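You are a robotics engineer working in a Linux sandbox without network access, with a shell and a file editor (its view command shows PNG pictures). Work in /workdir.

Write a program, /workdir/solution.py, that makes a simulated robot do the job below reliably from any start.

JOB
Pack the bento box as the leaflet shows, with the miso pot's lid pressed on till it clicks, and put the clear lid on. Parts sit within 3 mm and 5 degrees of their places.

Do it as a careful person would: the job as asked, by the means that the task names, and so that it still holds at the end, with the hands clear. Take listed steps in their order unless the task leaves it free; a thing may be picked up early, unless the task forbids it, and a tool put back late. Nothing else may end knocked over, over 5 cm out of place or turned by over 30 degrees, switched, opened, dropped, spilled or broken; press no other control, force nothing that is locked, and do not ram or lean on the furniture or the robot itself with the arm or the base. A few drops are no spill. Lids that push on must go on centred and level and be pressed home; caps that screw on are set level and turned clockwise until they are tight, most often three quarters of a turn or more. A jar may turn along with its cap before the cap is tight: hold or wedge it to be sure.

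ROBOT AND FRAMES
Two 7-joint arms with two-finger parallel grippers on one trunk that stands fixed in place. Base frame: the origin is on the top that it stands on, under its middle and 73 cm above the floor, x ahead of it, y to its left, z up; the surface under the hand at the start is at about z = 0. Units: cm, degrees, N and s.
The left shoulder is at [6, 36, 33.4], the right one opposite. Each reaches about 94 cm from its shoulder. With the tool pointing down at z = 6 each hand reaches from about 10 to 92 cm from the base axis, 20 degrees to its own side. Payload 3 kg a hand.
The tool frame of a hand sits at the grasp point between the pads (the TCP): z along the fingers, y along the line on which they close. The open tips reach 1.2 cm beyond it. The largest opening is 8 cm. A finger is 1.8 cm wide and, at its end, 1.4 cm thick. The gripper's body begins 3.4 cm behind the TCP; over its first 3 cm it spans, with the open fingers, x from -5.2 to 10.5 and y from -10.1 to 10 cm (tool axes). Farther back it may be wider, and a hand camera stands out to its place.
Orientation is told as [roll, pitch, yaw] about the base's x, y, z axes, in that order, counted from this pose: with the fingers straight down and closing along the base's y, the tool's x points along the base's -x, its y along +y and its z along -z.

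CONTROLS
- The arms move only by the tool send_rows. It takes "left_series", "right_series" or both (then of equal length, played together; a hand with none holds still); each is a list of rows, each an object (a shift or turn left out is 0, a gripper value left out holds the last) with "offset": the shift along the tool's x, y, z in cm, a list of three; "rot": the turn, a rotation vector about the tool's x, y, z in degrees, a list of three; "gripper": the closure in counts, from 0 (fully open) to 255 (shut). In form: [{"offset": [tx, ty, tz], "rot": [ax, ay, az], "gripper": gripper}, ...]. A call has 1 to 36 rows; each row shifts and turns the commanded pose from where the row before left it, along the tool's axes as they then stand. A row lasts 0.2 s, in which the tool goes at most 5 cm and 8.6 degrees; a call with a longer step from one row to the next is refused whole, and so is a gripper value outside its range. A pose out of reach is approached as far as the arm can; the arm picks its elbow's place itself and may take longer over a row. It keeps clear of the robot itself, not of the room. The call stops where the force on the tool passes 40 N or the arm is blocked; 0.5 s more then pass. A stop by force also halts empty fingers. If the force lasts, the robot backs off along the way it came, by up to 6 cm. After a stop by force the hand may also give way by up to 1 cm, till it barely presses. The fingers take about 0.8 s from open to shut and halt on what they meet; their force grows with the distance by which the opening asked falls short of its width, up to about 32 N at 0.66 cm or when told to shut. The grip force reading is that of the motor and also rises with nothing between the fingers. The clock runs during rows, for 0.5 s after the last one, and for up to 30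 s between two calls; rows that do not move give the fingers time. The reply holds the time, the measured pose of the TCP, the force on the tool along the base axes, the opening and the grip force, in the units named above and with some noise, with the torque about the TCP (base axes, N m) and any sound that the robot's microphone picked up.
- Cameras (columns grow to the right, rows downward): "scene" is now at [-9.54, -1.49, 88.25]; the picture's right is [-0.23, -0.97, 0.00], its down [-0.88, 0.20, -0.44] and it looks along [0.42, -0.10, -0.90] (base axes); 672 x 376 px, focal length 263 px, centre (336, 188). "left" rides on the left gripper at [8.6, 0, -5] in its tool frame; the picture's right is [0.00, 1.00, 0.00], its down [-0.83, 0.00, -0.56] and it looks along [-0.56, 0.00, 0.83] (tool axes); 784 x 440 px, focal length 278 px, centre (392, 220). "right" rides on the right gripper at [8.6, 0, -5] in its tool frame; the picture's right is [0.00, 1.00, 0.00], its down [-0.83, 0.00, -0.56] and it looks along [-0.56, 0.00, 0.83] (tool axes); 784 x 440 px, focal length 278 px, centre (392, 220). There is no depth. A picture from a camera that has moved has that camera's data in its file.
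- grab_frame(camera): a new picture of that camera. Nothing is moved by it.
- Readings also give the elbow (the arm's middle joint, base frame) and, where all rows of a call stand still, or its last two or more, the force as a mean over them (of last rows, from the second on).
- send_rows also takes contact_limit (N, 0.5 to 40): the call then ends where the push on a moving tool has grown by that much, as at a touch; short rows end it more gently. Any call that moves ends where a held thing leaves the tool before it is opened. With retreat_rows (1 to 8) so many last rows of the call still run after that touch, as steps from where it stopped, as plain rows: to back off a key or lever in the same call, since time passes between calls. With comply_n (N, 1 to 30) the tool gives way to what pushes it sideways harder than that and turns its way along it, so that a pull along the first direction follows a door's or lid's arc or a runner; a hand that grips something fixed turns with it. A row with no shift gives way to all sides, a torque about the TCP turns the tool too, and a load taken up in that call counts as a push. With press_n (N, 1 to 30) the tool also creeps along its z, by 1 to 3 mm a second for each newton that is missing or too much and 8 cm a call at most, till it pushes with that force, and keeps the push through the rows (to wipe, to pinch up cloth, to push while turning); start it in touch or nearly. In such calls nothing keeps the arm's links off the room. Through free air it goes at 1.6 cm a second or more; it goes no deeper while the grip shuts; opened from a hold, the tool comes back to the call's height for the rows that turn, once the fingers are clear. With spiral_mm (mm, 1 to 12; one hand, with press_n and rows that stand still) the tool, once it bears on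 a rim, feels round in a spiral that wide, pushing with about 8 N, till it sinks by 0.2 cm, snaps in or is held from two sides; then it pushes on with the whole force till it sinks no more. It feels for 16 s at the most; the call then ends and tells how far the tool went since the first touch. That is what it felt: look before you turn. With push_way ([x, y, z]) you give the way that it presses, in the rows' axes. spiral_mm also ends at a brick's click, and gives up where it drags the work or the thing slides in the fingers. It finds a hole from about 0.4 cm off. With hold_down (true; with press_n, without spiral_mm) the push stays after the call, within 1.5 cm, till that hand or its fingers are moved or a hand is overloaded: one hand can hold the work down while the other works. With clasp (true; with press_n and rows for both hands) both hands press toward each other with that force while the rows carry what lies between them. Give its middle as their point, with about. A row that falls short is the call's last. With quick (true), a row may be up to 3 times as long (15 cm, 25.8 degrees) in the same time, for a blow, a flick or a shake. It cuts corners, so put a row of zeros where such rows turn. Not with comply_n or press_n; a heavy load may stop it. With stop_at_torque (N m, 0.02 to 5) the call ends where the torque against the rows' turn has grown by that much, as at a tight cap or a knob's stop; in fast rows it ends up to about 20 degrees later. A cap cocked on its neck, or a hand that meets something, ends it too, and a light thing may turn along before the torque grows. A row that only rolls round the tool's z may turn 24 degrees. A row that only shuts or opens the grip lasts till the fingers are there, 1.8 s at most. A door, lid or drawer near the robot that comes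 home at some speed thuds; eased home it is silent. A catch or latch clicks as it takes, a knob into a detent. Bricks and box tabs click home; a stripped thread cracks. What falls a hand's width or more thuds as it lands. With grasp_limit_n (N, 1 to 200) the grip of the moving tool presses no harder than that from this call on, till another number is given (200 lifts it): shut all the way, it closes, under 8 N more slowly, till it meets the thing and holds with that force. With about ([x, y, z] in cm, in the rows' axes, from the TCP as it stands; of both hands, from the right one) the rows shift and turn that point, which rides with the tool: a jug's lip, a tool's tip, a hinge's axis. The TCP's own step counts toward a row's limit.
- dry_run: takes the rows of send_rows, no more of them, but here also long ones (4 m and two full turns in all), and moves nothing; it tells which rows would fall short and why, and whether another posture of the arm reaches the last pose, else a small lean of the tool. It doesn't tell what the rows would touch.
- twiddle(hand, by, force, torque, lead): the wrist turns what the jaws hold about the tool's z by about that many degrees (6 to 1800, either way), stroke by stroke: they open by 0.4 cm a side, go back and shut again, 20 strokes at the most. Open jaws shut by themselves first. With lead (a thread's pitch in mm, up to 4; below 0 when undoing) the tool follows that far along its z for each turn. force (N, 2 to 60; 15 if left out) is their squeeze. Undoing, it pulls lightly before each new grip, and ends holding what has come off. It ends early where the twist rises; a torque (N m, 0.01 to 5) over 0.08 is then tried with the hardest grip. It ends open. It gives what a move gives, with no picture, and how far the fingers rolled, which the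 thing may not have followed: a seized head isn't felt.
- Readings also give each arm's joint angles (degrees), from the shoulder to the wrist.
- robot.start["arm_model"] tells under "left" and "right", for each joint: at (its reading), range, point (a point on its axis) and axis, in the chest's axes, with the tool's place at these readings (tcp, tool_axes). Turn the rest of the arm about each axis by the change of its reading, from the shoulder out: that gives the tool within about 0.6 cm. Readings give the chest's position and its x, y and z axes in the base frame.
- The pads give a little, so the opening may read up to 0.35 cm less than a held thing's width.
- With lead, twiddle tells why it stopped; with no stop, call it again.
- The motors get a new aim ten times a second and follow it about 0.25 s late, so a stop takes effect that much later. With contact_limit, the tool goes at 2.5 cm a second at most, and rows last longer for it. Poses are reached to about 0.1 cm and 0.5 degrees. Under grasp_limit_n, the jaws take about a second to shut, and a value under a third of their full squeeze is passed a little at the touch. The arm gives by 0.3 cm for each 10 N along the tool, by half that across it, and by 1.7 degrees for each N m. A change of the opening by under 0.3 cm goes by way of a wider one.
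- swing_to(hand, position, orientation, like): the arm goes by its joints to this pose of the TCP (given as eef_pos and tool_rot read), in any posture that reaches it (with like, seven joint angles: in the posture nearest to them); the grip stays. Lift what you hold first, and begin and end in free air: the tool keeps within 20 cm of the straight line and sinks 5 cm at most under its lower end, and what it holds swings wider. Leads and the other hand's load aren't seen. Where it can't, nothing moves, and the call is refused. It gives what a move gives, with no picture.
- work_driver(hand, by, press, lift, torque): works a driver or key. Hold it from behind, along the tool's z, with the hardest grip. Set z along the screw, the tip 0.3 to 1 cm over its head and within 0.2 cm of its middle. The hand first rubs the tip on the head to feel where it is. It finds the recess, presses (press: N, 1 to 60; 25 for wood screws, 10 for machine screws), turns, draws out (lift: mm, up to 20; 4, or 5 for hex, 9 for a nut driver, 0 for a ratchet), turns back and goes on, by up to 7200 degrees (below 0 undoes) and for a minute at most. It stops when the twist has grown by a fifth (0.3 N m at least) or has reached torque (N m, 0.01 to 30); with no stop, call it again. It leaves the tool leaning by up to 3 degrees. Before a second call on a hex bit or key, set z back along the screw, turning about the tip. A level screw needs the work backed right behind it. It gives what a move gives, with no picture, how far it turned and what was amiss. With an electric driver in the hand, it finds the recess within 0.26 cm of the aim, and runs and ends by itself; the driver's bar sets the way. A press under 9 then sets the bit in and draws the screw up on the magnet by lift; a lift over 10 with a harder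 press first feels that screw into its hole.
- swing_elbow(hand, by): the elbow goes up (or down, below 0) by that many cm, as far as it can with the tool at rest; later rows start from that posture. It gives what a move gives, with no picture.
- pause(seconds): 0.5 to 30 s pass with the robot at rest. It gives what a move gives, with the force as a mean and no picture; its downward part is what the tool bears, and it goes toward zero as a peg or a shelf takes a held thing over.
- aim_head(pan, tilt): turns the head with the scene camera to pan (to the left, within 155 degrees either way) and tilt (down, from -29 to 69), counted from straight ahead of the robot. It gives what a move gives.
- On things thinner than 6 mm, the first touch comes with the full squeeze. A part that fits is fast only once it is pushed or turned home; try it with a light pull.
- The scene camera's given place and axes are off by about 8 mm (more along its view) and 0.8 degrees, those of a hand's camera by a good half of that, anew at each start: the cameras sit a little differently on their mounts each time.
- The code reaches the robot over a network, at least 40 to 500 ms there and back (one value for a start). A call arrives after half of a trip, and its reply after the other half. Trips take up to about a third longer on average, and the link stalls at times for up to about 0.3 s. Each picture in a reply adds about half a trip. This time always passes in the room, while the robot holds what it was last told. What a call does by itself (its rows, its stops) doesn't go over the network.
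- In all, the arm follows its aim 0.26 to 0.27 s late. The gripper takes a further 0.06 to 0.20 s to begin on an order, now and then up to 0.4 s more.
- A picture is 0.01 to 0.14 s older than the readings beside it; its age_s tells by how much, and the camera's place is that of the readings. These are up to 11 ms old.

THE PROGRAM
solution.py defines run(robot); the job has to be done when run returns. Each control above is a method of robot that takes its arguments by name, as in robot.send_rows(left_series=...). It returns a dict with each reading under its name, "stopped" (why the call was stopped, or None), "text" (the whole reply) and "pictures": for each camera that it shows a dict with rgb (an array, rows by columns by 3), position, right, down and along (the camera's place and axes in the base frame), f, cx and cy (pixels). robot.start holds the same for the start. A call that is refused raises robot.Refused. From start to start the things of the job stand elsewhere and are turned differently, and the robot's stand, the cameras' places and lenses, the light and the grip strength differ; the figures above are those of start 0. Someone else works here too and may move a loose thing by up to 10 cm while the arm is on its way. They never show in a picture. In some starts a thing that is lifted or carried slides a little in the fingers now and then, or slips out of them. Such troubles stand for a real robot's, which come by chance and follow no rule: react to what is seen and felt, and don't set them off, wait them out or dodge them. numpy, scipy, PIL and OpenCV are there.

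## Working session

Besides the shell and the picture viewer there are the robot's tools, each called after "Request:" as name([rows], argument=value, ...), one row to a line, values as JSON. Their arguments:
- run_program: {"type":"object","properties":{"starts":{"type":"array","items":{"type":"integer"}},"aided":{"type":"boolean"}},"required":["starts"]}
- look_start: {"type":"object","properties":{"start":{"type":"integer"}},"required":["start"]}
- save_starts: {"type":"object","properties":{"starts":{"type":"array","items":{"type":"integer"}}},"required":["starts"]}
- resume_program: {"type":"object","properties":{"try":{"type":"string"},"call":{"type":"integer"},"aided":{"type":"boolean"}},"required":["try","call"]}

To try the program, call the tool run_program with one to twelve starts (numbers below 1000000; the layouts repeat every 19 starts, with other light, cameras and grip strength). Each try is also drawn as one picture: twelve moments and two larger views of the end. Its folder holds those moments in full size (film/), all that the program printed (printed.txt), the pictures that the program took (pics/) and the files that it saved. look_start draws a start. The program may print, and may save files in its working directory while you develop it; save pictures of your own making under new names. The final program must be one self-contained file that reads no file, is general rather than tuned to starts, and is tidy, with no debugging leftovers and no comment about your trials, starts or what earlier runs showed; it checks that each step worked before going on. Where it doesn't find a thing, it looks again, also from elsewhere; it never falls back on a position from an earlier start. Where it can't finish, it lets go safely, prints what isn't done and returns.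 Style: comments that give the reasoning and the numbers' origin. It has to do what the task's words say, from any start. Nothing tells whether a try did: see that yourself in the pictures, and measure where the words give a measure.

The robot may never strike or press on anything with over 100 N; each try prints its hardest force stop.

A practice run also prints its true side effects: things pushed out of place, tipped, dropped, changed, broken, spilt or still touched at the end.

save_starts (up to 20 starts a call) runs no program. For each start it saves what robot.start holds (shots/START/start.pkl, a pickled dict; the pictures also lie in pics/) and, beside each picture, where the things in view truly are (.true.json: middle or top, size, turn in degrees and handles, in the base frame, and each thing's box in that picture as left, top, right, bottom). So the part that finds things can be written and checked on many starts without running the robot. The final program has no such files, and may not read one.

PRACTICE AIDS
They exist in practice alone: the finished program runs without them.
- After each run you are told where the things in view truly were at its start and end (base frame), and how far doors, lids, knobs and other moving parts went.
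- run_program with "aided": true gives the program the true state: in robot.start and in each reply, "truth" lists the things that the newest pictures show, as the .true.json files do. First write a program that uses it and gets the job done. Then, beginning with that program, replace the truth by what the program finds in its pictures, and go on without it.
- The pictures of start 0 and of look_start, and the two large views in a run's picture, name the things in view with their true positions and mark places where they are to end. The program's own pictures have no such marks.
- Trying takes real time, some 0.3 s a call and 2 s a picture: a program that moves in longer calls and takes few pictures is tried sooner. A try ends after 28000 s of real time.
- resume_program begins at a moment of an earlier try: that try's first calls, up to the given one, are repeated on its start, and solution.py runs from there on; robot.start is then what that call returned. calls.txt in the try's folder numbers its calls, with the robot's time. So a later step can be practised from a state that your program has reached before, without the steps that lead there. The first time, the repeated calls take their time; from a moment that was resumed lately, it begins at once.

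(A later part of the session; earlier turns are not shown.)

Request:
run_program(starts=[0,2,5,6,8,9], aided=true)

```text
start 0: the program ran to its end; ended at 922 s after 684 calls; force stops 0; side effects: none; picture: runs/021_start0/film.png
truly, at the start (base frame, cm): bento box middle [30.8, -8.9, 2.4], turned -89.0 degrees; long divider middle [47.5, -44.8, 2.9], turned -118.0 degrees; short divider middle [44.4, -43.1, 2.9], turned -118.0 degrees; rice roll middle [29.2, 25.2, 2.3], turned -84.0 degrees; rice roll middle [29.9, 18.7, 2.3], turned -84.0 degrees; rice roll middle [30.7, 12.2, 2.3], turned -84.0 degrees; omelette slice middle [21.8, 17.8, 2.0], turned -84.0 degrees; omelette slice middle [22.5, 11.3, 2.0], turned -84.0 degrees; sushi roll middle [14.5, 17.0, 2.1], turned -84.0 degrees; sushi roll middle [15.3, 10.5, 2.1], turned -84.0 degrees; cherry tomato middle [13.8, 23.6, 2.1], turned -84.0 degrees; meatball middle [21.0, 24.4, 2.2], turned -84.0 degrees; green side cup middle [41.4, 9.5, 1.0], turned -74.0 degrees; orange side cup middle [44.4, -5.3, 1.0], turned -86.0 degrees; miso pot middle [41.5, -25.3, 1.3], turned -78.0 degrees; bento lid middle [23.9, -36.9, 1.7], turned -93.0 degrees
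truly, at the end (base frame, cm): bento box middle [32.2, -8.6, 2.4], turned -88.0 degrees; long divider middle [32.3, -8.6, 2.4], turned -88.0 degrees; short divider middle [32.2, -8.6, 2.4], turned -178.0 degrees; rice roll middle [36.7, -6.1, 2.0], turned -88.0 degrees; rice roll middle [36.5, -2.5, 2.0], turned -88.0 degrees; rice roll middle [36.3, 1.1, 2.0], turned -88.0 degrees; omelette slice middle [27.7, -5.1, 1.7], turned -90.0 degrees; omelette slice middle [27.6, -0.5, 1.7], turned -90.0 degrees; sushi roll middle [27.9, -14.7, 1.8], turned -89.0 degrees; sushi roll middle [27.9, -11.1, 1.8], turned -88.0 degrees; cherry tomato middle [36.9, -11.9, 2.2], turned -83.0 degrees; meatball middle [37.0, -17.2, 2.3], turned -99.0 degrees; green side cup middle [36.8, -11.8, 1.5], turned 25.0 degrees; orange side cup middle [36.7, -17.3, 1.5], turned 4.0 degrees; miso pot middle [28.0, -18.3, 1.8], turned -77.0 degrees; bento lid middle [23.9, -36.9, 1.7], turned -93.0 degrees
Stopped: the box is not to be found. Not done: bento lid.

start 2: the program ran to its end; ended at 1427 s after 992 calls; force stops 0; side effects: none; picture: runs/021_start2/film.png
truly, at the start (base frame, cm): bento box middle [31.4, -4.9, 2.4], turned -87.0 degrees; long divider middle [46.1, -37.3, 2.9], turned -102.0 degrees; short divider middle [42.6, -36.6, 2.9], turned -102.0 degrees; rice roll middle [31.3, 28.4, 2.3], turned -88.0 degrees; rice roll middle [31.5, 21.9, 2.3], turned -88.0 degrees; rice roll middle [31.7, 15.4, 2.3], turned -88.0 degrees; omelette slice middle [23.3, 21.7, 2.0], turned -88.0 degrees; omelette slice middle [23.5, 15.2, 2.0], turned -88.0 degrees; sushi roll middle [16.0, 21.4, 2.1], turned -88.0 degrees; sushi roll middle [16.2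, 14.9, 2.1], turned -88.0 degrees; cherry tomato middle [15.8, 28.1, 2.1], turned -88.0 degrees; meatball middle [23.1, 28.4, 2.2], turned -88.0 degrees; green side cup middle [48.5, 7.6, 1.0], turned -66.0 degrees; orange side cup middle [49.9, -2.5, 1.0], turned -88.0 degrees; miso pot middle [45.9, -8.7, 1.3], turned -104.0 degrees; bento lid middle [27.7, -34.2, 1.7], turned -90.0 degrees
truly, at the end (base frame, cm): bento box middle [31.1, -4.6, 2.4], turned -87.0 degrees; long divider middle [31.2, -4.6, 2.4], turned -87.0 degrees; short divider middle [31.1, -4.6, 2.4], turned -177.0 degrees; rice roll middle [35.4, -2.1, 2.0], turned -87.0 degrees; rice roll middle [35.2, 1.6, 2.0], turned -87.0 degrees; rice roll middle [35.0, 5.3, 2.0], turned -87.0 degrees; omelette slice middle [26.5, -1.2, 1.7], turned -87.0 degrees; omelette slice middle [26.3, 3.5, 1.7], turned -87.0 degrees; sushi roll middle [9.0, 18.1, 1.6], turned -101.0 degrees; sushi roll middle [26.7, -7.2, 1.8], turned -87.0 degrees; cherry tomato middle [35.7, -7.6, 2.2], turned -85.0 degrees; meatball middle [36.1, -12.9, 2.3], turned -126.0 degrees; green side cup middle [35.7, -7.5, 1.5], turned 27.0 degrees; orange side cup middle [35.8, -12.7, 1.5], turned 1.0 degrees; miso pot middle [45.9, -8.7, 1.3], turned -104.0 degrees; bento lid middle [27.7, -34.2, 1.7], turned -90.0 degrees
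Stopped: not found: sushi roll. Not done: sushi roll, miso pot, pot lid, bento lid.

start 5: the program ran to its end; ended at 584 s after 406 calls; force stops 0; side effects: none; picture: runs/021_start5/film.png
truly, at the start (base frame, cm): bento box middle [26.1, -3.8, 2.4], turned -98.0 degrees; long divider middle [51.3, -34.8, 2.9], turned -81.0 degrees; short divider middle [47.7, -35.4, 2.9], turned -81.0 degrees; rice roll middle [33.4, 32.9, 2.3], turned -83.0 degrees; rice roll middle [34.1, 26.5, 2.3], turned -83.0 degrees; rice roll middle [34.9, 20.0, 2.3], turned -83.0 degrees; omelette slice middle [26.0, 25.5, 2.0], turned -83.0 degrees; omelette slice middle [26.8, 19.0, 2.0], turned -83.0 degrees; sushi roll middle [18.7, 24.6, 2.1], turned -83.0 degrees; sushi roll middle [19.5, 18.1, 2.1], turned -83.0 degrees; cherry tomato middle [17.9, 31.3, 2.1], turned -83.0 degrees; meatball middle [25.2, 32.1, 2.2], turned -83.0 degrees; green side cup middle [43.9, 8.4, 1.0], turned -115.0 degrees; orange side cup middle [41.9, -1.2, 1.0], turned -98.0 degrees; miso pot middle [43.3, -7.1, 1.3], turned -82.0 degrees; bento lid middle [26.5, -35.1, 1.7], turned -78.0 degrees
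truly, at the end (base frame, cm): bento box middle [25.6, -3.8, 2.4], turned -98.0 degrees; long divider middle [25.5, -3.8, 2.4], turned -98.0 degrees; short divider middle [25.5, -3.8, 2.4], turned -8.0 degrees; rice roll middle [30.3, -2.0, 2.0], turned -98.0 degrees; rice roll middle [30.8, 1.5, 2.0], turned -98.0 degrees; rice roll middle [31.3, 5.0, 2.0], turned -97.0 degrees; omelette slice middle [21.7, 0.5, 1.7], turned -98.0 degrees; omelette slice middle [22.2, 5.0, 1.7], turned -98.0 degrees; sushi roll middle [18.7, 24.6, 2.1], turned -83.0 degrees; sushi roll middle [7.1, 16.9, 1.6], turned -82.0 degrees; cherry tomato middle [29.4, -7.7, 2.2], turned -75.0 degrees; meatball middle [28.7, -13.1, 2.3], turned -132.0 degrees; green side cup middle [29.5, -7.7, 1.5], turned -33.0 degrees; orange side cup middle [28.7, -13.1, 1.5], turned -19.0 degrees; miso pot middle [43.3, -7.3, 1.3], turned -83.0 degrees; bento lid middle [26.5, -35.1, 1.7], turned -78.0 degrees
Stopped: not found: sushi roll. Not done: sushi roll, sushi roll, miso pot, pot lid, bento lid.

start 6: the program ran to its end; ended at 684 s after 521 calls; force stops 0; side effects: none; picture: runs/021_start6/film.png
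truly, at the start (base frame, cm): bento box middle [30.4, -2.0, 2.4], turned -86.0 degrees; long divider middle [54.0, -33.3, 2.9], turned -121.0 degrees; short divider middle [50.9, -31.5, 2.9], turned -121.0 degrees; rice roll middle [38.4, 34.1, 2.3], turned -76.0 degrees; rice roll middle [40.0, 27.8, 2.3], turned -76.0 degrees; rice roll middle [41.6, 21.5, 2.3], turned -76.0 degrees; omelette slice middle [32.1, 25.8, 2.0], turned -76.0 degrees; omelette slice middle [33.7, 19.5, 2.0], turned -76.0 degrees; sushi roll middle [25.0, 24.0, 2.1], turned -76.0 degrees; sushi roll middle [26.6, 17.7, 2.1], turned -76.0 degrees; cherry tomato middle [23.3, 30.4, 2.1], turned -76.0 degrees; meatball middle [30.4, 32.3, 2.2], turned -76.0 degrees; green side cup middle [45.3, 8.2, 1.0], turned -96.0 degrees; orange side cup middle [46.7, -2.8, 1.0], turned -92.0 degrees; miso pot middle [46.9, -8.8, 1.3], turned -77.0 degrees; bento lid middle [27.1, -31.8, 1.7], turned -111.0 degrees
truly, at the end (base frame, cm): bento box middle [30.1, -1.6, 2.4], turned -85.0 degrees; long divider middle [30.2, -1.6, 2.4], turned -85.0 degrees; short divider middle [30.2, -1.6, 2.4], turned -176.0 degrees; rice roll middle [34.4, 1.1, 2.0], turned -86.0 degrees; rice roll middle [34.1, 4.7, 2.0], turned -85.0 degrees; rice roll middle [33.9, 8.3, 2.0], turned -85.0 degrees; omelette slice middle [25.4, 1.8, 1.7], turned -86.0 degrees; omelette slice middle [25.1, 6.3, 1.7], turned -86.0 degrees; sushi roll middle [26.1, -7.5, 1.8], turned -84.0 degrees; sushi roll middle [25.8, -4.3, 1.8], turned -84.0 degrees; cherry tomato middle [34.8, -4.4, 2.2], turned -116.0 degrees; meatball middle [35.2, -9.9, 2.3], turned -68.0 degrees; green side cup middle [34.8, -4.4, 1.5], turned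 -1.0 degrees; orange side cup middle [35.2, -10.0, 1.5], turned 3.0 degrees; miso pot middle [25.8, -10.9, 1.8], turned 19.0 degrees; bento lid middle [27.1, -31.8, 1.7], turned -111.0 degrees
Stopped: not found: pot lid. Not done: pot lid, bento lid.

start 8: the program ran to its end; ended at 709 s after 515 calls; force stops 0; side effects: none; picture: runs/021_start8/film.png
truly, at the start (base frame, cm): bento box middle [27.6, -3.3, 2.4], turned -88.0 degrees; long divider middle [50.1, -37.2, 2.9], turned -87.0 degrees; short divider middle [46.5, -37.4, 2.9], turned -87.0 degrees; rice roll middle [38.2, 29.8, 2.3], turned -99.0 degrees; rice roll middle [37.2, 23.4, 2.3], turned -99.0 degrees; rice roll middle [36.2, 17.0, 2.3], turned -99.0 degrees; omelette slice middle [29.1, 24.7, 2.0], turned -99.0 degrees; omelette slice middle [28.1, 18.3, 2.0], turned -99.0 degrees; sushi roll middle [21.9, 25.8, 2.1], turned -99.0 degrees; sushi roll middle [20.8, 19.4, 2.1], turned -99.0 degrees; cherry tomato middle [22.9, 32.4, 2.1], turned -99.0 degrees; meatball middle [30.1, 31.3, 2.2], turned -99.0 degrees; green side cup middle [42.8, 7.2, 1.0], turned -77.0 degrees; orange side cup middle [42.9, -1.3, 1.0], turned -112.0 degrees; miso pot middle [48.7, -10.6, 1.3], turned -73.0 degrees; bento lid middle [30.0, -35.8, 1.7], turned -99.0 degrees
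truly, at the end (base frame, cm): bento box middle [28.4, -3.6, 2.4], turned -86.0 degrees; long divider middle [28.4, -3.6, 2.4], turned -86.0 degrees; short divider middle [28.4, -3.6, 2.4], turned 4.0 degrees; rice roll middle [32.8, -0.9, 2.0], turned -87.0 degrees; rice roll middle [32.5, 2.6, 2.0], turned -86.0 degrees; rice roll middle [32.2, 6.2, 2.0], turned -86.0 degrees; omelette slice middle [23.8, -0.2, 1.7], turned -86.0 degrees; omelette slice middle [23.5, 4.4, 1.7], turned -86.0 degrees; sushi roll middle [24.4, -9.9, 1.8], turned -87.0 degrees; sushi roll middle [24.1, -6.2, 1.8], turned -86.0 degrees; cherry tomato middle [33.2, -6.6, 2.2], turned -169.0 degrees; meatball middle [33.5, -12.2, 2.3], turned -95.0 degrees; green side cup middle [33.1, -6.6, 1.5], turned 17.0 degrees; orange side cup middle [33.4, -12.1, 1.5], turned -18.0 degrees; miso pot middle [24.6, -13.5, 1.8], turned -161.0 degrees; bento lid middle [28.5, -3.7, 5.5], turned -86.0 degrees

start 9: the program ran to its end; ended at 707 s after 485 calls; force stops 1, the hardest at 40 N; side effects: none; picture: runs/021_start9/film.png
truly, at the start (base frame, cm): bento box middle [29.4, -3.2, 2.4], turned -100.0 degrees; long divider middle [47.9, -37.8, 2.9], turned -64.0 degrees; short divider middle [44.7, -39.4, 2.9], turned -64.0 degrees; rice roll middle [41.3, 33.1, 2.3], turned -89.0 degrees; rice roll middle [41.4, 26.6, 2.3], turned -89.0 degrees; rice roll middle [41.5, 20.1, 2.3], turned -89.0 degrees; omelette slice middle [33.2, 26.5, 2.0], turned -89.0 degrees; omelette slice middle [33.3, 20.0, 2.0], turned -89.0 degrees; sushi roll middle [25.9, 26.4, 2.1], turned -89.0 degrees; sushi roll middle [26.0, 19.9, 2.1], turned -89.0 degrees; cherry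 tomato middle [25.8, 33.1, 2.1], turned -89.0 degrees; meatball middle [33.1, 33.2, 2.2], turned -89.0 degrees; green side cup middle [47.0, 7.6, 1.0], turned -98.0 degrees; orange side cup middle [49.1, -1.9, 1.0], turned -93.0 degrees; miso pot middle [47.6, -7.8, 1.3], turned -94.0 degrees; bento lid middle [24.2, -33.9, 1.7], turned -93.0 degrees
truly, at the end (base frame, cm): bento box middle [30.7, 22.8, 2.4], turned -103.0 degrees; long divider middle [30.8, 22.7, 2.4], turned -103.0 degrees; short divider middle [30.8, 22.7, 2.4], turned -13.0 degrees; rice roll middle [35.5, 24.0, 2.0], turned -103.0 degrees; rice roll middle [36.3, 27.4, 2.0], turned -103.0 degrees; rice roll middle [37.2, 31.0, 2.0], turned -103.0 degrees; omelette slice middle [27.2, 27.1, 1.7], turned -102.0 degrees; omelette slice middle [28.2, 31.7, 1.7], turned -103.0 degrees; sushi roll middle [25.0, 17.8, 1.8], turned -106.0 degrees; sushi roll middle [25.7, 21.3, 1.8], turned -102.0 degrees; cherry tomato middle [34.4, 18.3, 2.2], turned -147.0 degrees; meatball middle [33.2, 13.1, 2.3], turned -87.0 degrees; green side cup middle [34.5, 18.4, 1.5], turned -21.0 degrees; orange side cup middle [33.2, 13.0, 1.5], turned -16.0 degrees; bento lid middle [29.3, -3.3, 1.7], turned -100.0 degrees; pot lid middle [24.1, 14.1, 3.1], turned -3.0 degrees
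```

```bash
cd /workdir; cat > tools/brief.sh <<'E'
#!/bin/bash
for r in "$@"; do echo "== $r"; grep -E "RESULT|REVIEW|MISSED|BLOCKED|LOST|calibrated|PUT BACK|NUDGE|FIND|heard" $r/notes.txt | cut -c1-170; done
E
chmod +x tools/brief.sh; tools/brief.sh runs/021_start8; grep -n "" runs/021_start9/notes.txt | tail -42 | cut -c1-220
```

```text
== runs/021_start8
calibrated right [ 0.19 -0.23  0.03 -0.08  0.02  0.6 ] [ 27.68  -3.45   0.   -87.81] 0.84
RESULT long divider true [ 0.    0.    0.   -0.26] tilt 0 top 4.3
   BLOCKED [ 0.17 -0.05  3.47  0.14  0.   -0.3 ]
RESULT short divider true [ 0.    0.    0.   -0.29] tilt 0 top 4.3
RESULT rice roll [ 0.03 -0.03] 0.04 0.1 true [ 0.06 -0.05  0.   -0.1 ] tilt 0 top 3.5
RESULT rice roll [ 0.04 -0.04] 0.06 0.3 true [ 0.05 -0.09  0.    0.01] tilt 0 top 3.5
RESULT rice roll [-0.01  0.04] 0.04 0.7 true [ 0.07 -0.01  0.   -0.17] tilt 0 top 3.5
RESULT omelette slice [-0.03  0.09] 0.09 1.1 true [ 0.02  0.02  0.   -0.21] tilt 0 top 2.9
RESULT omelette slice [-0.04  0.06] 0.08 0.8 true [0.01 0.05 0.   0.62] tilt 0 top 2.9
RESULT orange side cup [ 0.13 -0.09] 0.16 0.0 true [ 0.15 -0.18  0.    0.  ] tilt 0 top 2.6
RESULT green side cup [0.19 0.08] 0.20 0.0 true [0.19 0.1  0.   0.  ] tilt 0 top 2.6
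   NUDGE green side cup [-0.19 -0.08] 0.0 touch [ 0.   -0.05 -0.02  0.19 -0.2  -0.1 ]
RESULT green side cup [0.03 0.05] 0.05 0.0 true [0.08 0.   0.   0.  ] tilt 0 top 2.6
RESULT meatball [0.18 0.06] 0.19 0.0 true [0.3  0.06 0.   0.  ] tilt 0 top 3.7
   NUDGE meatball [-0.12 -0.11] 0.0 touch [ 0.03  0.07  0.01  0.   -0.1   0.  ]
RESULT meatball [0.18 0.03] 0.19 0.0 true [ 0.29 -0.05  0.    0.  ] tilt 0 top 3.7
   NUDGE meatball [-0.12 -0.07] 0.0 touch [ 0.01  0.07  0.02  0.24 -0.3  -0.1 ]
RESULT meatball [0.18 0.  ] 0.18 0.0 true [ 0.29 -0.04  0.    0.  ] tilt 0 top 3.7
RESULT cherry tomato [0.02 0.04] 0.04 0.0 true [0.08 0.   0.   0.  ] tilt 0 top 3.5
RESULT sushi roll [-0.08  0.05] 0.09 0.1 true [0.03 0.04 0.   0.45] tilt 0 top 3.1
RESULT sushi roll [-0.03  0.06] 0.07 0.8 true [ 0.04  0.02  0.   -1.5 ] tilt 0 top 3.1
calibrated left [-0.41 -0.03 -0.07 -0.41 -0.1  -0.64] [ 28.72  -3.46   0.   -86.39] 0.79
RESULT miso pot [0.02 0.13] 0.13 0.0 true [0.04 0.08 0.   0.  ] tilt 0 top 3.1
   <406> heard: snap | stopped in row 11 (left hand): the force on the tool changed by as much as was asked; the commanded pose now l
RESULT pot lid [0.15 0.31] 0.35 0.0 true
   NUDGE pot lid [-0.15 -0.31] 0.0 touch [-0.07  0.06  0.04  0.32  0.    0.2 ]
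RESULT pot lid [0.   0.09] 0.09 0.0 true
REVIEW
RESULT pot lid [0.02 0.09] 0.09 0.0 true
RESULT green side cup [-0.03 -0.03] 0.04 0.0 true [ 0.09 -0.    0.    0.  ] tilt 0 top 2.6
RESULT orange side cup [ 0.17 -0.11] 0.20 0.0 true [ 0.19 -0.15  0.    0.  ] tilt 0 top 2.6
   NUDGE orange side cup [-0.17  0.11] 0.0 touch [-0.01  0.02  0.   -0.22 -0.1  -0.2 ]
RESULT orange side cup [ 0.09 -0.07] 0.12 0.0 true [ 0.09 -0.14  0.    0.  ] tilt 0 top 2.6
RESULT omelette slice [-0.04  0.08] 0.09 1.5 true [ 0.01  0.1   0.   -0.52] tilt 0 top 2.9
RESULT omelette slice [-0.09  0.04] 0.10 0.2 true [0.02 0.12 0.   0.4 ] tilt 0 top 2.9
RESULT sushi roll [-0.03  0.03] 0.04 1.0 true [ 0.03  0.02  0.   -1.55] tilt 0 top 3.1
RESULT sushi roll [-0.1   0.01] 0.10 1.0 true [0.03 0.04 0.   0.41] tilt 0 top 3.1
RESULT rice roll [ 0.03 -0.08] 0.09 1.3 true [ 0.05 -0.1   0.   -0.53] tilt 0 top 3.5
RESULT rice roll [ 0.05 -0.07] 0.09 0.0 true [ 0.06 -0.13  0.   -0.53] tilt 0 top 3.5
RESULT rice roll [-0.07  0.  ] 0.07 0.6 true [ 0.07 -0.05  0.   -0.56] tilt 0 top 3.5
RESULT cherry tomato [0.02 0.01] 0.06 0.0 true [ 0.09 -0.    0.    0.  ] tilt 0 top 3.5
RESULT meatball [0.2  0.02] 0.20 0.0 true [0.2  0.05 0.   0.  ] tilt 0 top 3.7
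   NUDGE meatball [-0.15 -0.05] 0.0 touch [ 0.01  0.02  0.02 -0.29  0.1   0.  ]
RESULT meatball [0.17 0.04] 0.18 0.0 true [0.21 0.05 0.   0.  ] tilt 0 top 3.7
RESULT bento lid true [0.11 0.09 0.   0.35] tilt 0 top 7.1
347:   box [-0.01 -0.03  0.    0.  ] 0.89 err [-0.07 -0.07  0.    0.08]
348:   [pic 105 call 436 t 632 inspect]
349:   see rice roll [  33.36   -1.38    0.5  -100.34] 0.86 err [-0.04 -0.08  0.   -0.34]
350:   rim [-0.11 -0.65  0.   -0.05] 0.00
351:RESULT rice roll [ 0.02 -0.11] 0.12 0.4 true [ 0.01 -0.15  0.   -0.08] tilt 0 top 3.5
352:   [pic 106 call 438 t 633 locate_box]
353:   box [ 0.03  0.04  0.   -0.01] 0.86 err [-0.05 -0.04  0.    0.07]
354:   [pic 107 call 440 t 635 inspect]
355:   see cherry tomato [  32.52   -7.06    0.9  -144.93] 0.93 err [-0.08 -0.06  0.    0.  ]
356:   rim [-0.   -0.03  0.   -0.02] 0.99
357:RESULT cherry tomato [0.06 0.02] 0.16 0.0 true [0.07 0.05 0.   0.  ] tilt 0 top 3.5
358:   [pic 108 call 442 t 636 locate_box]
359:   box [-0.01 -0.01  0.    0.01] 0.87 err [-0.06 -0.05  0.    0.08]
360:   [pic 109 call 444 t 638 inspect]
361:   see meatball [ 31.43 -12.02   0.9  -84.86] 0.74 err [ 0.03 -0.02  0.4   0.  ] tilt 10
362:   rim [ 0.01  0.    0.   -0.04] 0.99
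363:RESULT meatball [-0.24 -0.19] 0.35 0.0 true [-0.2  -0.27 -0.4   0.  ] tilt 10 top 4.1
364:   NUDGE meatball [0.23 0.23] 0.0 touch [-0.01  0.06  0.04  0.12 -0.1  -0.1 ]
365:   [pic 110 call 452 t 650 locate_box]
366:   box [-0.    0.01  0.   -0.  ] 0.92 err [-0.06 -0.03  0.    0.08]
367:   [pic 111 call 454 t 652 inspect]
368:   see meatball [ 31.62 -12.18   0.9  -84.82] 0.83 err [ 0.02 -0.08  0.    0.  ]
369:   rim [ 0.04 -0.02  0.   -0.01] 0.99
370:RESULT meatball [-0.12 -0.01] 0.14 0.0 true [-0.14 -0.06  0.    0.  ] tilt 0 top 3.7
371:   [pic 112 call 456 t 654 locate_box]
372:   box [ 0.01 -0.02  0.   -0.01] 0.90 err [-0.06 -0.06  0.    0.08]
373:BRING bento lid [ 24.12 -33.94   0.   -92.94] left [  24.12  -33.94    3.2  -182.94    0.      0.  ] 8.00 put [  28.64   -2.96    7.   -189.92    0.      0.  ] True 2.00
374:   [pic 113 call 459 t 659 sight]
375:   see bento lid [ 24.16 -34.08   0.   -92.99] 0.70 err [-0.04 -0.18  0.    0.01]
376:   [pic 114 call 461 t 661 sight]
377:   hover [-0.05  0.04  0.    0.19] 0.85
378:   shut [ 0.02 -0.12 -0.07  0.09  0.   -0.2 ] 5.97
379:   carried 5.96
380:   cover (0.45, 4.3, 2.5, 3.2) True [-0.02  0.16 -0.01 -0.21 -0.    0.1 ] [ 0.1 -0.9 -1.1]
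381:   cover (-0.35, 4.3, 2.5, 3.2) True [-0.11 -0.03 -0.02 -0.11 -0.    0.1 ] [-0.2  0.4 -2.5]
382:   cover (-0.35, 4.3, 2.5) True [-0.06 -0.05  0.01 -0.08 -0.1  -0.1 ] [-0.1  0.2 -1.2]
383:   cover (-0.35, 4.3) True [ 0.05  0.04  0.02 -0.08  0.   -0.1 ] [-0.3 -0.6 -2.4]
384:   cover (-0.28, 3.6999999999999997) True [ 0.02 -0.03 -0.09  0.32  0.   -0.1 ] [ 1.   0.2 -1.7]
385:   touched 6.67 1
386:   pressed 5.48 1
387:   [pic 115 call 484 t 700 settle]
388:RESULT bento lid true [25.78  4.28 -3.8   2.5 ] tilt 0 top 3.3
```

View /workdir/runs/021_start9/film.png

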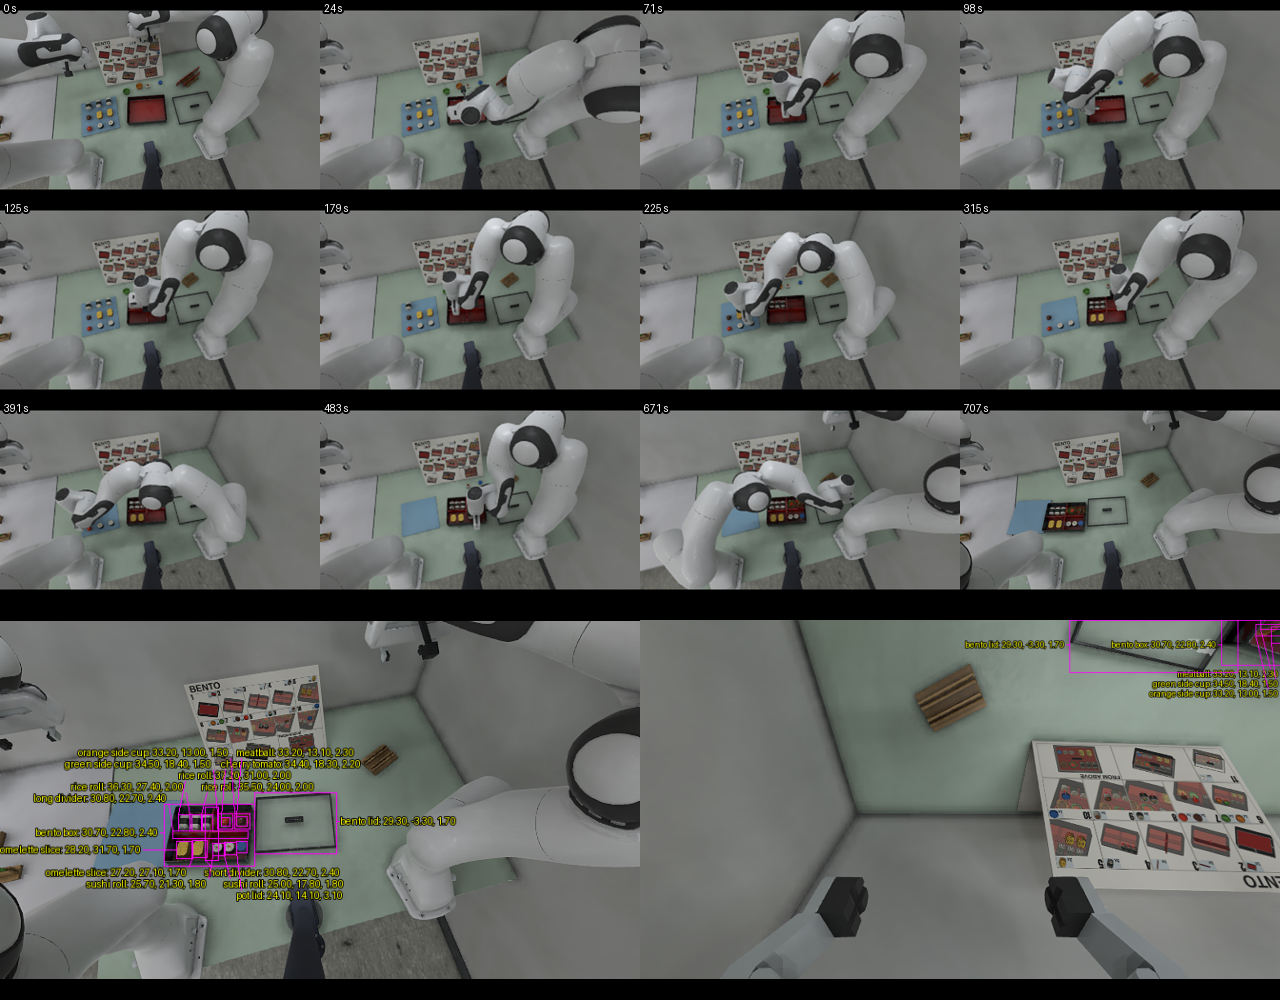

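```bash
cd /workdir; tail -30 runs/021_start9/calls.txt | cut -c1-260; grep -n "<" runs/021_start9/notes.txt | cut -c1-250; ls runs/021_start9 runs/021_start9/film; grep -A18 "BRING bento lid" runs/021_start8/notes.txt | cut -c1-200
```

```text
456 654.5 s grab_frame
457 654.9 s dry_run
458 658.8 s send_rows
459 659.0 s grab_frame
460 661.4 s send_rows
461 661.6 s grab_frame
462 667.4 s send_rows
463 668.9 s send_rows
464 670.5 s send_rows
465 674.7 s send_rows
466 675.8 s send_rows
467 676.7 s send_rows
468 677.7 s send_rows
469 678.6 s send_rows
470 679.5 s send_rows
471 681.5 s send_rows
472 683.6 s send_rows
473 684.9 s send_rows
474 686.2 s send_rows
475 687.7 s send_rows
476 688.8 s send_rows
477 690.0 s send_rows
478 691.7 s send_rows
479 692.6 s send_rows
480 694.6 s send_rows
481 696.5 s send_rows
482 697.6 s send_rows
483 699.5 s send_rows
484 699.7 s grab_frame
485 706.8 s send_rows
138:   <182> stops so far: 1, the hardest at 40 N | stopped in row 1 (right hand): the force on the tool passed its limit at 40 N (the readings are from after the
283:   <391> heard: snap | stops so far: 1, the hardest at 40 N | stopped in row 7 (left hand): the force on the tool changed by as much as was asked; the commanded pose now li
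runs/021_start9:
calls.txt
film
film.png
log.pkl
notes.txt
pics
printed.txt
solution.py

runs/021_start9/film:
00_0s.png
01_24s.png
02_71s.png
03_98s.png
04_125s.png
05_179s.png
06_225s.png
07_315s.png
08_391s.png
09_483s.png
10_671s.png
11_707s.png
BRING bento lid [ 30.11 -35.97   0.   -99.46] left [ 30.11 -35.97   3.2  -99.46   0.     0.  ] 3.20 put [ 28.73  -3.4    7.   -86.35   0.     0.  ] True 10.10
   [pic 119 call 493 t 672 sight]
   see bento lid [ 30.11 -35.95   0.   -99.46] 0.92 err [ 0.11 -0.15  0.   -0.46]
   [pic 120 call 495 t 676 sight]
   hover [0.05 0.04 0.   0.09] 0.71
   shut [ 0.09  0.05  0.02 -0.24  0.    0.1 ] 1.39
   carried 1.39
   cover (0.45, 4.3, 2.5, 3.2) True [-0.05  0.02 -0.05 -0.02 -0.   -0.1 ] [-0.1  0.3 -1.6]
   cover (-0.35, 4.3, 2.5, 3.2) True [ 0.04 -0.09  0.07 -0.02  0.1   0.  ] [ 1.2  1.6 -1.6]
   cover (-0.35, 4.3, 2.5) True [ 0.01 -0.   -0.05 -0.15 -0.   -0.3 ] [ 1.3 -0.6 -2.5]
   cover (-0.35, 4.3) True [-0.    0.03 -0.06  0.15 -0.3   0.2 ] [ 0.   0.3 -2.1]
   cover (-0.28, 3.6999999999999997) True [ 0.03 -0.01  0.1   0.05  0.    0.  ] [ 0.7 -1.2  0. ]
   touched 7.13 1
   pressed 7.13 1
   [pic 121 call 514 t 704 settle]
RESULT bento lid true [0.11 0.09 0.   0.35] tilt 0 top 7.1
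```

```bash
cd /workdir; python3 - <<'E'
from PIL import Image
import glob
fs=sorted(glob.glob('runs/021_start9/pics/*left.png'))[-3:]
print(fs)
ims=[Image.open(f).rotate(180) for f in fs]+[Image.open('runs/021_start9/film/10_671s.png')]
W=Image.new('RGB',(1568,880))
for k,i in enumerate(ims): W.paste(i,(k%2*784,k//2*440))
W.save('/tmp/a.png')
E
sed -n 125,150p runs/021_start9/notes.txt | cut -c1-330
```

```text
['runs/021_start9/pics/506_left.png', 'runs/021_start9/pics/508_left.png', 'runs/021_start9/pics/532_left.png']
   box [-0.01 -0.02  0.   -0.01] 0.94 err [-0.16 -0.08  0.    0.13]
   [pic 35 call 164 t 250 inspect]
   see omelette slice [ 25.82   6.02   0.5  -99.97] 1.00 err [-0.18 -0.08  0.    0.03]
   rim [-0.01 -0.    0.   -0.06] 0.99
RESULT omelette slice [-0.05 -0.02] 0.06 0.0 true [-0.05  0.    0.   -0.13] tilt 0 top 2.9
BRING omelette slice [ 33.1   26.59   0.8  -85.36] right [33.1  26.59  3.65 94.64  0.    0.  ] 6.20 put [25.04  1.44  3.35 80.13  0.    0.  ] True 3.20
   [pic 36 call 169 t 257 sight]
   see omelette slice [ 33.09  26.44   0.8  -89.39] 0.84 err [-0.11 -0.06  0.   -0.39]
   shut [-0.05 -0.06  0.08  0.19  0.   -0.1 ] 4.78
   [pic 37 call 175 t 267 carry]
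   box still? [-0.01  0.04  0.   -0.24] 0.79 err [-0.16 -0.08  0.    0.13]
   carried 4.78 slide [ 0.04 -0.03 -0.03 -0.4 ] tilt 0
   down [-0.02 -0.04  0.28  0.27  0.    0.  ]
   <182> stops so far: 1, the hardest at 40 N | stopped in row 1 (right hand): the force on the tool passed its limit at 40 N (the readings are from after the
   [pic 38 call 185 t 280 locate_box]
   box [-0.14  0.06  0.    0.09] 0.95 err [-0.1  -0.02  0.    0.22]
   [pic 39 call 187 t 281 inspect]
   see omelette slice [ 24.85   1.43   0.5  -99.98] 1.00 err [-0.15  0.03  0.   -0.98]
   rim [-0.02  0.01  0.   -0.08] 0.89
RESULT omelette slice [ 0.07 -0.01] 0.07 0.1 true [0.11 0.02 0.   0.78] tilt 0 top 2.9
BRING orange side cup [ 49.02  -1.89   0.   -90.  ] right [49.02 -1.89  2.75  0.    0.    0.  ] 6.15 put [ 31.66 -12.26   3.25  80.22   0.     0.  ] True 3.10
   [pic 40 call 190 t 286 sight]
   see orange side cup [ 48.89  -1.93   0.   -90.  ] 0.89 err [-0.21 -0.03  0.    0.  ]
   [pic 41 call 194 t 291 missed]
   MISSED [ 0.01 -0.04  0.5   0.1   0.1   0.  ] 6.15
   [pic 42 call 198 t 295 locate_box]
```

View /tmp/a.png

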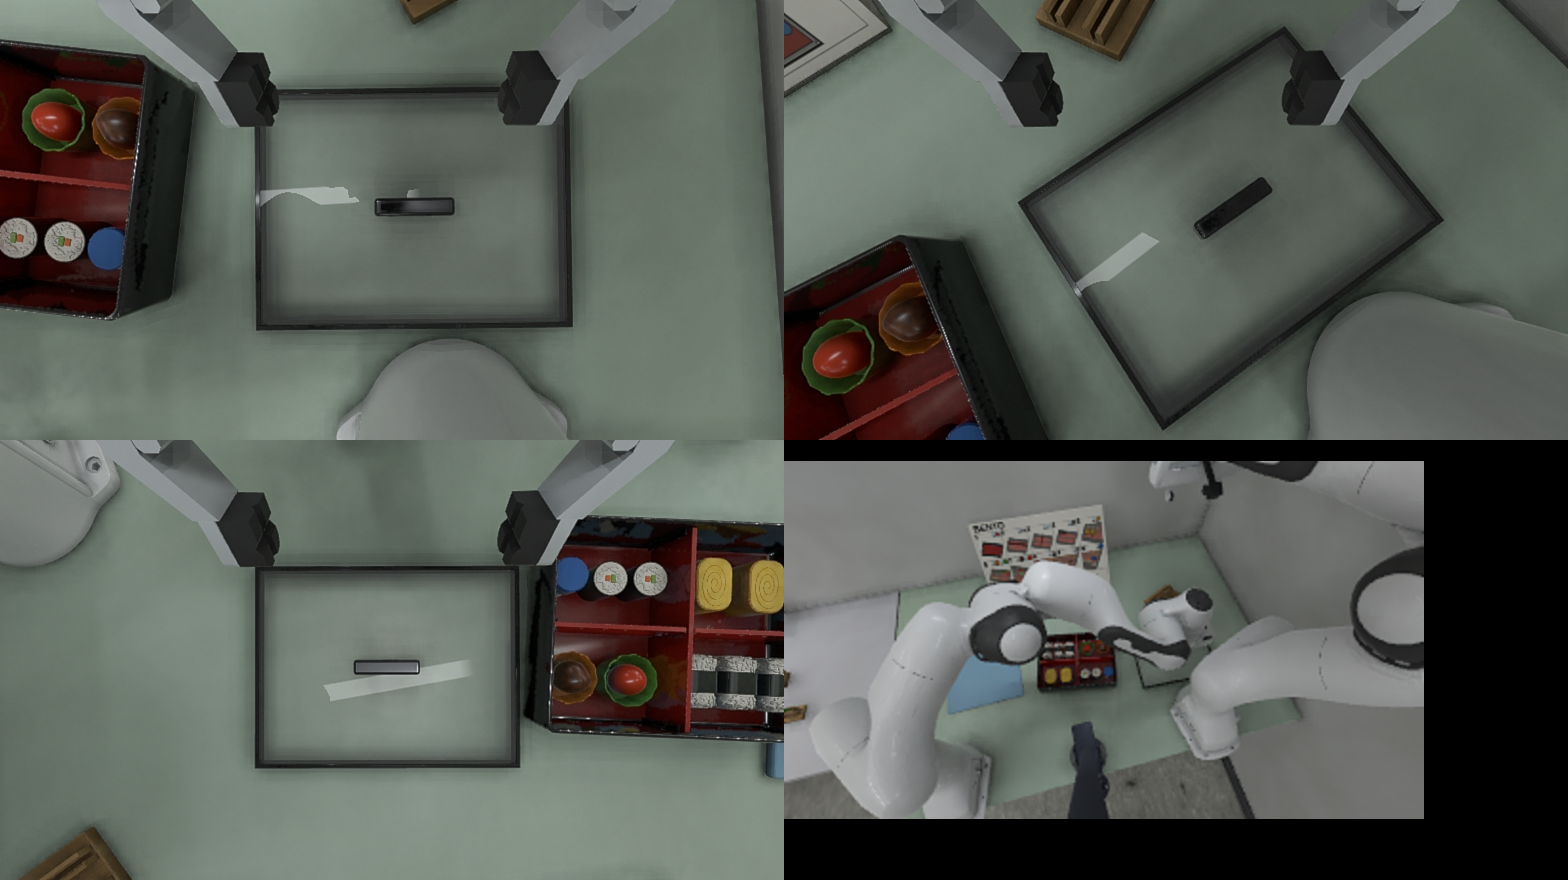

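```bash
cd /workdir; sed -n 176,186p runs/021_start9/calls.txt; sed -n 150,166p runs/021_start9/notes.txt | cut -c1-200; echo; tail -32 runs/021_start0/notes.txt | cut -c1-200; echo;  grep -vE "\[pic|  box |  rim" runs/021_start5/notes.txt | tail -12| cut -c1-200; echo; grep -vE "\[pic|  box |  rim" runs/021_start6/notes.txt | tail -22| cut -c1-200
```

```text
176 270.3 s send_rows
177 271.3 s send_rows
178 272.2 s send_rows
179 273.3 s send_rows
180 274.3 s send_rows
181 275.4 s send_rows
182 276.5 s send_rows
183 277.8 s send_rows
184 279.7 s send_rows
185 279.9 s grab_frame
186 281.4 s send_rows
   [pic 42 call 198 t 295 locate_box]
   box [0.   0.03 0.   0.03] 0.88 err [-0.1   0.    0.    0.25]
   [pic 43 call 200 t 299 find]
   FIND orange side cup [ 48.95  -1.93  -0.   -90.  ] 0.9602929 err [-0.15 -0.03 -0.    0.  ]
BRING orange side cup [ 48.95  -1.93  -0.   -90.  ] right [48.95 -1.93  2.75  0.    0.    0.  ] 6.15 put [ 31.67 -12.23   3.25  80.25   0.     0.  ] True -2.50
   [pic 44 call 203 t 304 sight]
   see orange side cup [ 48.88  -1.91  -0.   -90.  ] 0.90 err [-0.22 -0.01 -0.    0.  ]
   shut [ 0.07 -0.07  0.01 -0.4  -0.2  -0.2 ] 4.74
   [pic 45 call 209 t 315 carry]
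   box still? [-0.   -0.04  0.    0.13] 0.96 err [-0.1   0.    0.    0.25]
   carried 4.74 slide [ 0.18  0.02 -0.04  0.  ] tilt 0
   down [ 0.05  0.02  0.52 -0.25 -0.4  -0.2 ]
   [pic 46 call 219 t 327 locate_box]
   box [ 0.    0.    0.   -0.02] 0.91 err [-0.09  0.    0.    0.24]
   [pic 47 call 221 t 329 inspect]
   see orange side cup [ 31.61 -12.04   0.5   -9.76] 1.00 err [-0.19 -0.04  0.    0.  ]
   rim [-0.02 -0.01  0.   -0.  ] 1.00

   see meatball [  37.2   -17.13    0.9  -102.83] 0.92 err [0.2  0.07 0.   0.  ]
   rim [ 0.03  0.05  0.   -0.  ] 1.00
RESULT meatball [0.03 0.14] 0.24 0.0 true [0.03 0.07 0.   0.  ] tilt 0 top 3.7
   [pic 156 call 643 t 882 locate_box]
   box [-0.01  0.02  0.   -0.01] 0.63 err [ 0.09  0.05  0.   -0.45]
BRING bento lid [ 23.99 -37.03   0.   -92.96] left [  23.99  -37.03    3.2  -182.96    0.      0.  ] 8.00 put [  32.29   -8.55    7.   -178.45    0.      0.  ] True 2.40
   [pic 157 call 648 t 889 sight]
   see bento lid [ 24.03 -36.89   0.   -93.01] 0.72 err [ 0.13  0.01  0.   -0.01]
   [pic 158 call 650 t 891 sight]
   hover [-0.02 -0.02  0.    0.05] 0.95
   [pic 159 call 652 t 892 missed]
   MISSED [  4.72   3.51  11.03 161.21  30.1   -0.1 ] 8.01
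   [pic 160 call 656 t 898 locate_box]
   box [ 0.02 -0.    0.   -0.  ] 0.90 err [ 0.11  0.04  0.   -0.46]
   [pic 161 call 658 t 900 find]
   FIND bento lid [ 24.01 -36.89   0.   -92.98] 0.97 err [0.11 0.01 0.   0.02]
   no left [  24.01  -36.89    3.2  -182.98    0.      0.  ] [  32.31   -8.56    7.   -178.46    0.      0.  ] 12.33
   [pic 162 call 662 t 903 locate_box]
   box [0. 0. 0. 0.] 0.00 err [ 0.11  0.04  0.   -0.46]
   [pic 163 call 664 t 905 locate_box]
   box [0. 0. 0. 0.] 0.00 err [ 0.11  0.04  0.   -0.46]
   [pic 164 call 666 t 906 locate_box]
   box [0. 0. 0. 0.] 0.00 err [ 0.11  0.04  0.   -0.46]
   [pic 165 call 668 t 908 find_box]
   [pic 166 call 670 t 910 find_box]
   [pic 167 call 672 t 912 find_box]
   [pic 168 call 674 t 913 find_box]
   [pic 169 call 676 t 915 find_box]
   [pic 170 call 678 t 917 find_box]
   [pic 171 call 680 t 918 find_box]
   [pic 172 call 682 t 920 find_box]
   [pic 173 call 684 t 922 find_box]

   see cherry tomato [ 29.39  -7.85   0.9  -82.74] 0.92 err [-0.01 -0.15  0.    0.  ]
RESULT cherry tomato [ 0.04 -0.16] 0.16 0.0 true [ 0.05 -0.21  0.    0.  ] tilt 0 top 3.5
BRING sushi roll [ 19.58  17.97   0.8  -82.93] right [19.58 17.97  3.   97.07  0.    0.  ] 4.50 put [20.75 -5.73  2.7  82.26  0.    0.  ] True -15.50
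   see sushi roll [ 19.53  17.94   0.8  -83.86] 0.98 err [ 0.03 -0.16  0.   -0.86]
   shut [-0.02 -0.05  0.07 -0.24 -0.3  -0.2 ] 3.07
   <381> stopped in row 8 (right hand): the held thing left the tool
   LOST [20.08  7.98  8.6  90.2  -0.6  -0.3 ] 1.34
   FIND sushi roll [ 20.09   8.     0.8  -83.89] 0.00 err [12.99 -8.9   1.4  -1.89] tilt 90
found bento lid [ 26.52 -35.22   0.   -77.68] 0.85 err [ 0.02 -0.12  0.    0.32]
found pot lid [ 46.3 -19.3   0.  -90. ] 0.99150616
found sushi roll [ 18.79  24.46   0.8  -84.47] 0.96 err [ 0.09 -0.14  0.   -1.47]
found miso pot [ 43.44  -7.42   0.   -90.  ] 0.9630275 err [ 0.14 -0.12  0.    0.  ]

   carried 3.02
   lid touch [-0.07 -0.01  0.43 -0.04  0.1   0.  ]
   touched 4.26 0
   pressed 4.25 0
   touched 4.28 0
   pressed 4.22 0
   LOST [ 26.27 -11.05   8.5   94.8   -0.4    0.  ] 0.01
   FIND pot lid [ 26.18 -10.61   2.5  -90.  ] 0.43761423
found bento lid [  27.08  -31.62    0.   -111.37] 0.94 err [-0.02  0.18  0.   -0.37]
found pot lid [ 26.05 -10.68   2.5  -90.  ] 0.76645535
BRING pot lid [ 26.05 -10.68   2.5  -90.  ] right [ 26.05 -10.68   4.    90.     0.     0.  ] 4.50 put [ 26.21 -11.12   4.    94.57   0.     0.  ] True 25.50
   see pot lid [ 26.08 -10.6    2.5  -89.99] 0.98
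   shut [-0.08 -0.06  0.08  0.1   0.2  -0.1 ] 3.02
   carried 3.02
   lid touch [-0.09  0.    0.42 -0.08 -0.2  -0.3 ]
   touched 3.23 0
   pressed 3.13 0
   touched 3.14 0
   pressed 3.13 0
   LOST [ 26.13 -11.24   8.52  94.6    0.    -0.3 ] 0.02
   FIND pot lid [ 28.21 -11.69   0.5  -90.  ] 0.06745772
found bento lid [  27.11  -31.62    0.   -111.36] 0.93 err [ 0.01  0.18  0.   -0.36]
```

```bash
cd /workdir; for r in runs/018* runs/021*; do echo "== $r"; grep -B3 -A22 "BRING pot lid" $r/notes.txt | grep -E "miso|pot lid|shut|carried|touch|pressed|still" | head -12 | cut -c1-170; done; grep -h -A1 "left the tool" runs/0{17,18,20,21}*/notes.txt | cut -c1-150
```

```text
== runs/018_start1
   see miso pot [  24.59  -13.87    0.5  -175.72] 1.00 err [-0.01 -0.17  0.    0.  ]
BRING pot lid [ 47.92 -15.73   0.   -90.  ] left [ 47.92 -15.73   1.5   -0.     0.  ] 4.50 put [ 24.59 -13.87   4.   -85.68   0.  ] True 22.40
   see pot lid [ 48.03 -15.73   0.   -90.  ] 0.98
   shut [ 0.04 -0.06  0.15 -0.4  -0.3 ] 2.97
   box still? [0.01 0.   0.   0.13] 1.00 err [ 0.   -0.1   0.    0.32]
   carried 2.97
   lid touch [ 0.03 -0.01  0.36  0.08 -0.1 ]
   touched 3.76 1
   pressed 3.76 1
   see pot lid [  24.68  -13.89    2.5  -175.68] 0.75
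RESULT pot lid [0.09 0.09] 0.44 true
   see pot lid [  24.63  -13.88    2.5  -175.7 ] 0.78
== runs/018_start10
== runs/018_start15
== runs/018_start3
== runs/018_start4
   see miso pot [  26.46  -13.31    0.5  -182.8 ] 0.63 err [ 0.06 -0.01  0.    0.  ]
BRING pot lid [ 50.27  -8.41   0.   -90.  ] left [50.27 -8.41  1.5   0.    0.  ] 4.50 put [ 26.46 -13.31   4.   -92.89   0.  ] True 27.70
   see pot lid [ 50.26  -8.37   0.   -90.  ] 0.97
   shut [ 0.04  0.13  0.04 -0.4  -0.3 ] 3.04
   box still? [ 0.    0.03  0.   -0.11] 0.51 err [0.09 0.02 0.   0.11]
   carried 3.04
   lid touch [ 0.07 -0.05  0.46 -0.11  0.1 ]
   box still? [ 0.07 -0.05  0.    0.19] 0.48 err [0.02 0.01 0.   0.15]
   carried 3.04
   lid touch [ 0.08 -0.03  0.11 -0.25 -0.2 ]
   touched 3.76 0
   pressed 3.63 1
== runs/018_start7
== runs/021_start0
   see miso pot [ 28.19 -18.25   0.5  -88.36] 0.74 err [0.09 0.05 0.   0.  ]
RESULT miso pot [0.03 0.12] 0.12 0.0 true [-0.02  0.13  0.    0.  ] tilt 0 top 3.1
BRING pot lid [ 46.13 -15.77   0.   -90.  ] left [ 46.13 -15.77   1.5    0.     0.     0.  ] 4.50 put [ 28.2  -18.3    4.   -88.41   0.     0.  ] True 33.10
   see pot lid [ 46.08 -15.63   0.   -90.  ] 0.68
   shut [-0.09  0.02 -0.07 -0.1  -0.2   0.  ] 3.02
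   box still? [ 0.03  0.07  0.   -0.06] 0.95 err [ 0.11  0.05  0.   -0.41]
   carried 3.02
   lid touch [-0.01  0.01  0.41 -0.39  0.    0.2 ]
   touched 3.71 1
   pressed 3.63 1
   see pot lid [  28.24  -18.32    2.5  -178.39] 0.76
RESULT pot lid [0.12 0.17] 0.21 0.0 true
== runs/021_start2
== runs/021_start5
== runs/021_start6
   see miso pot [ 26.17 -11.19   0.5    4.62] 0.47 err [-0.13  0.11  0.    0.  ]
RESULT miso pot [-0.24 -0.09] 0.26 0.0 true [-0.24 -0.07  0.    0.  ] tilt 0 top 3.1
BRING pot lid [ 47.28 -13.4    0.   -90.  ] right [ 47.28 -13.4    1.5    0.     0.     0.  ] 4.50 put [ 26.22 -11.15   4.    94.62   0.     0.  ] True 12.30
   see pot lid [ 47.22 -13.45   0.   -90.  ] 0.98
   shut [-0.05  0.04 -0.04  0.1  -0.1  -0.1 ] 3.02
   box still? [ 0.2   0.04  0.   -0.49] 0.76 err [-0.05  0.14  0.   -0.38]
   carried 3.02
   lid touch [0.07 0.01 0.53 0.08 0.   0.1 ]
   box still? [ 0.16 -0.36  0.   -0.4 ] 0.75 err [-0.01  0.2   0.   -0.52]
   carried 3.02
   lid touch [-0.07 -0.01  0.43 -0.04  0.1   0.  ]
   touched 4.26 0
== runs/021_start8
   see miso pot [  24.94  -13.26    0.5  -176.52] 0.79 err [ 0.14 -0.06  0.    0.  ]
RESULT miso pot [0.02 0.13] 0.13 0.0 true [0.04 0.08 0.   0.  ] tilt 0 top 3.1
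BRING pot lid [ 45.59 -21.46   0.   -90.  ] left [ 45.59 -21.46   1.5    0.     0.     0.  ] 4.50 put [ 24.97 -13.31   4.   -86.38   0.     0.  ] True 2.70
   see pot lid [ 45.53 -21.33   0.   -90.  ] 1.00
   shut [-0.05  0.02  0.    0.    0.3   0.1 ] 3.02
   box still? [-0.06 -0.01  0.    0.14] 0.83 err [ 0.12 -0.13  0.   -0.38]
   carried 3.02
   lid touch [-0.05 -0.12  0.37  0.08  0.1  -0.4 ]
   touched 3.67 1
   pressed 3.65 1
   see pot lid [  25.1   -13.35    2.5  -176.42] 0.51
RESULT pot lid [0.15 0.31] 0.35 0.0 true
== runs/021_start9
   see miso pot [  22.54  -11.71    0.5  -190.04] 0.85 err [-0.06 -0.11  0.    0.  ]
RESULT miso pot [ 0.08 -0.01] 0.08 0.0 true [0.03 0.   0.   0.  ] tilt 0 top 3.1
BRING pot lid [ 48.8  -17.25   0.   -90.  ] left [ 48.8  -17.25   1.5   -0.     0.     0.  ] 4.50 put [ 22.52 -11.71   4.   -99.98   0.     0.  ] True 0.50
   see pot lid [ 48.84 -17.37   0.   -90.  ] 0.98
   shut [-0.07  0.04 -0.08 -0.3  -0.2  -0.1 ] 3.03
   box still? [-0.04 -0.05  0.    0.27] 0.88 err [-0.06 -0.05  0.    0.02]
   carried 3.03
   lid touch [-0.05  0.06  0.4  -0.22 -0.2  -0.1 ]
   touched 3.76 0
   pressed 3.64 1
   see pot lid [  22.5   -11.71    2.5  -189.9 ] 0.73
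RESULT pot lid [ 0.08 -0.06] 0.10 0.0 true
   <423> stopped in row 8 (right hand): the held thing left the tool
   [pic 100 call 424 t 602 lost]
--
   <163> stopped in row 8 (right hand): the held thing left the tool
   [pic 36 call 164 t 223 lost]
--
   <313> stopped in row 9 (right hand): the held thing left the tool
   [pic 67 call 314 t 423 lost]
--
   <259> stopped in row 3 (right hand): the held thing left the tool
   [pic 58 call 260 t 376 lost]
--
   <240> stopped in row 10 (right hand): the held thing left the tool
   [pic 55 call 241 t 340 lost]
--
   <952> stopped in row 10 (right hand): the held thing left the tool
   [pic 193 call 953 t 1368 lost]
--
   <967> stopped in row 8 (right hand): the held thing left the tool
   [pic 197 call 968 t 1385 lost]
--
   <381> stopped in row 8 (right hand): the held thing left the tool
   [pic 90 call 382 t 543 lost]
```

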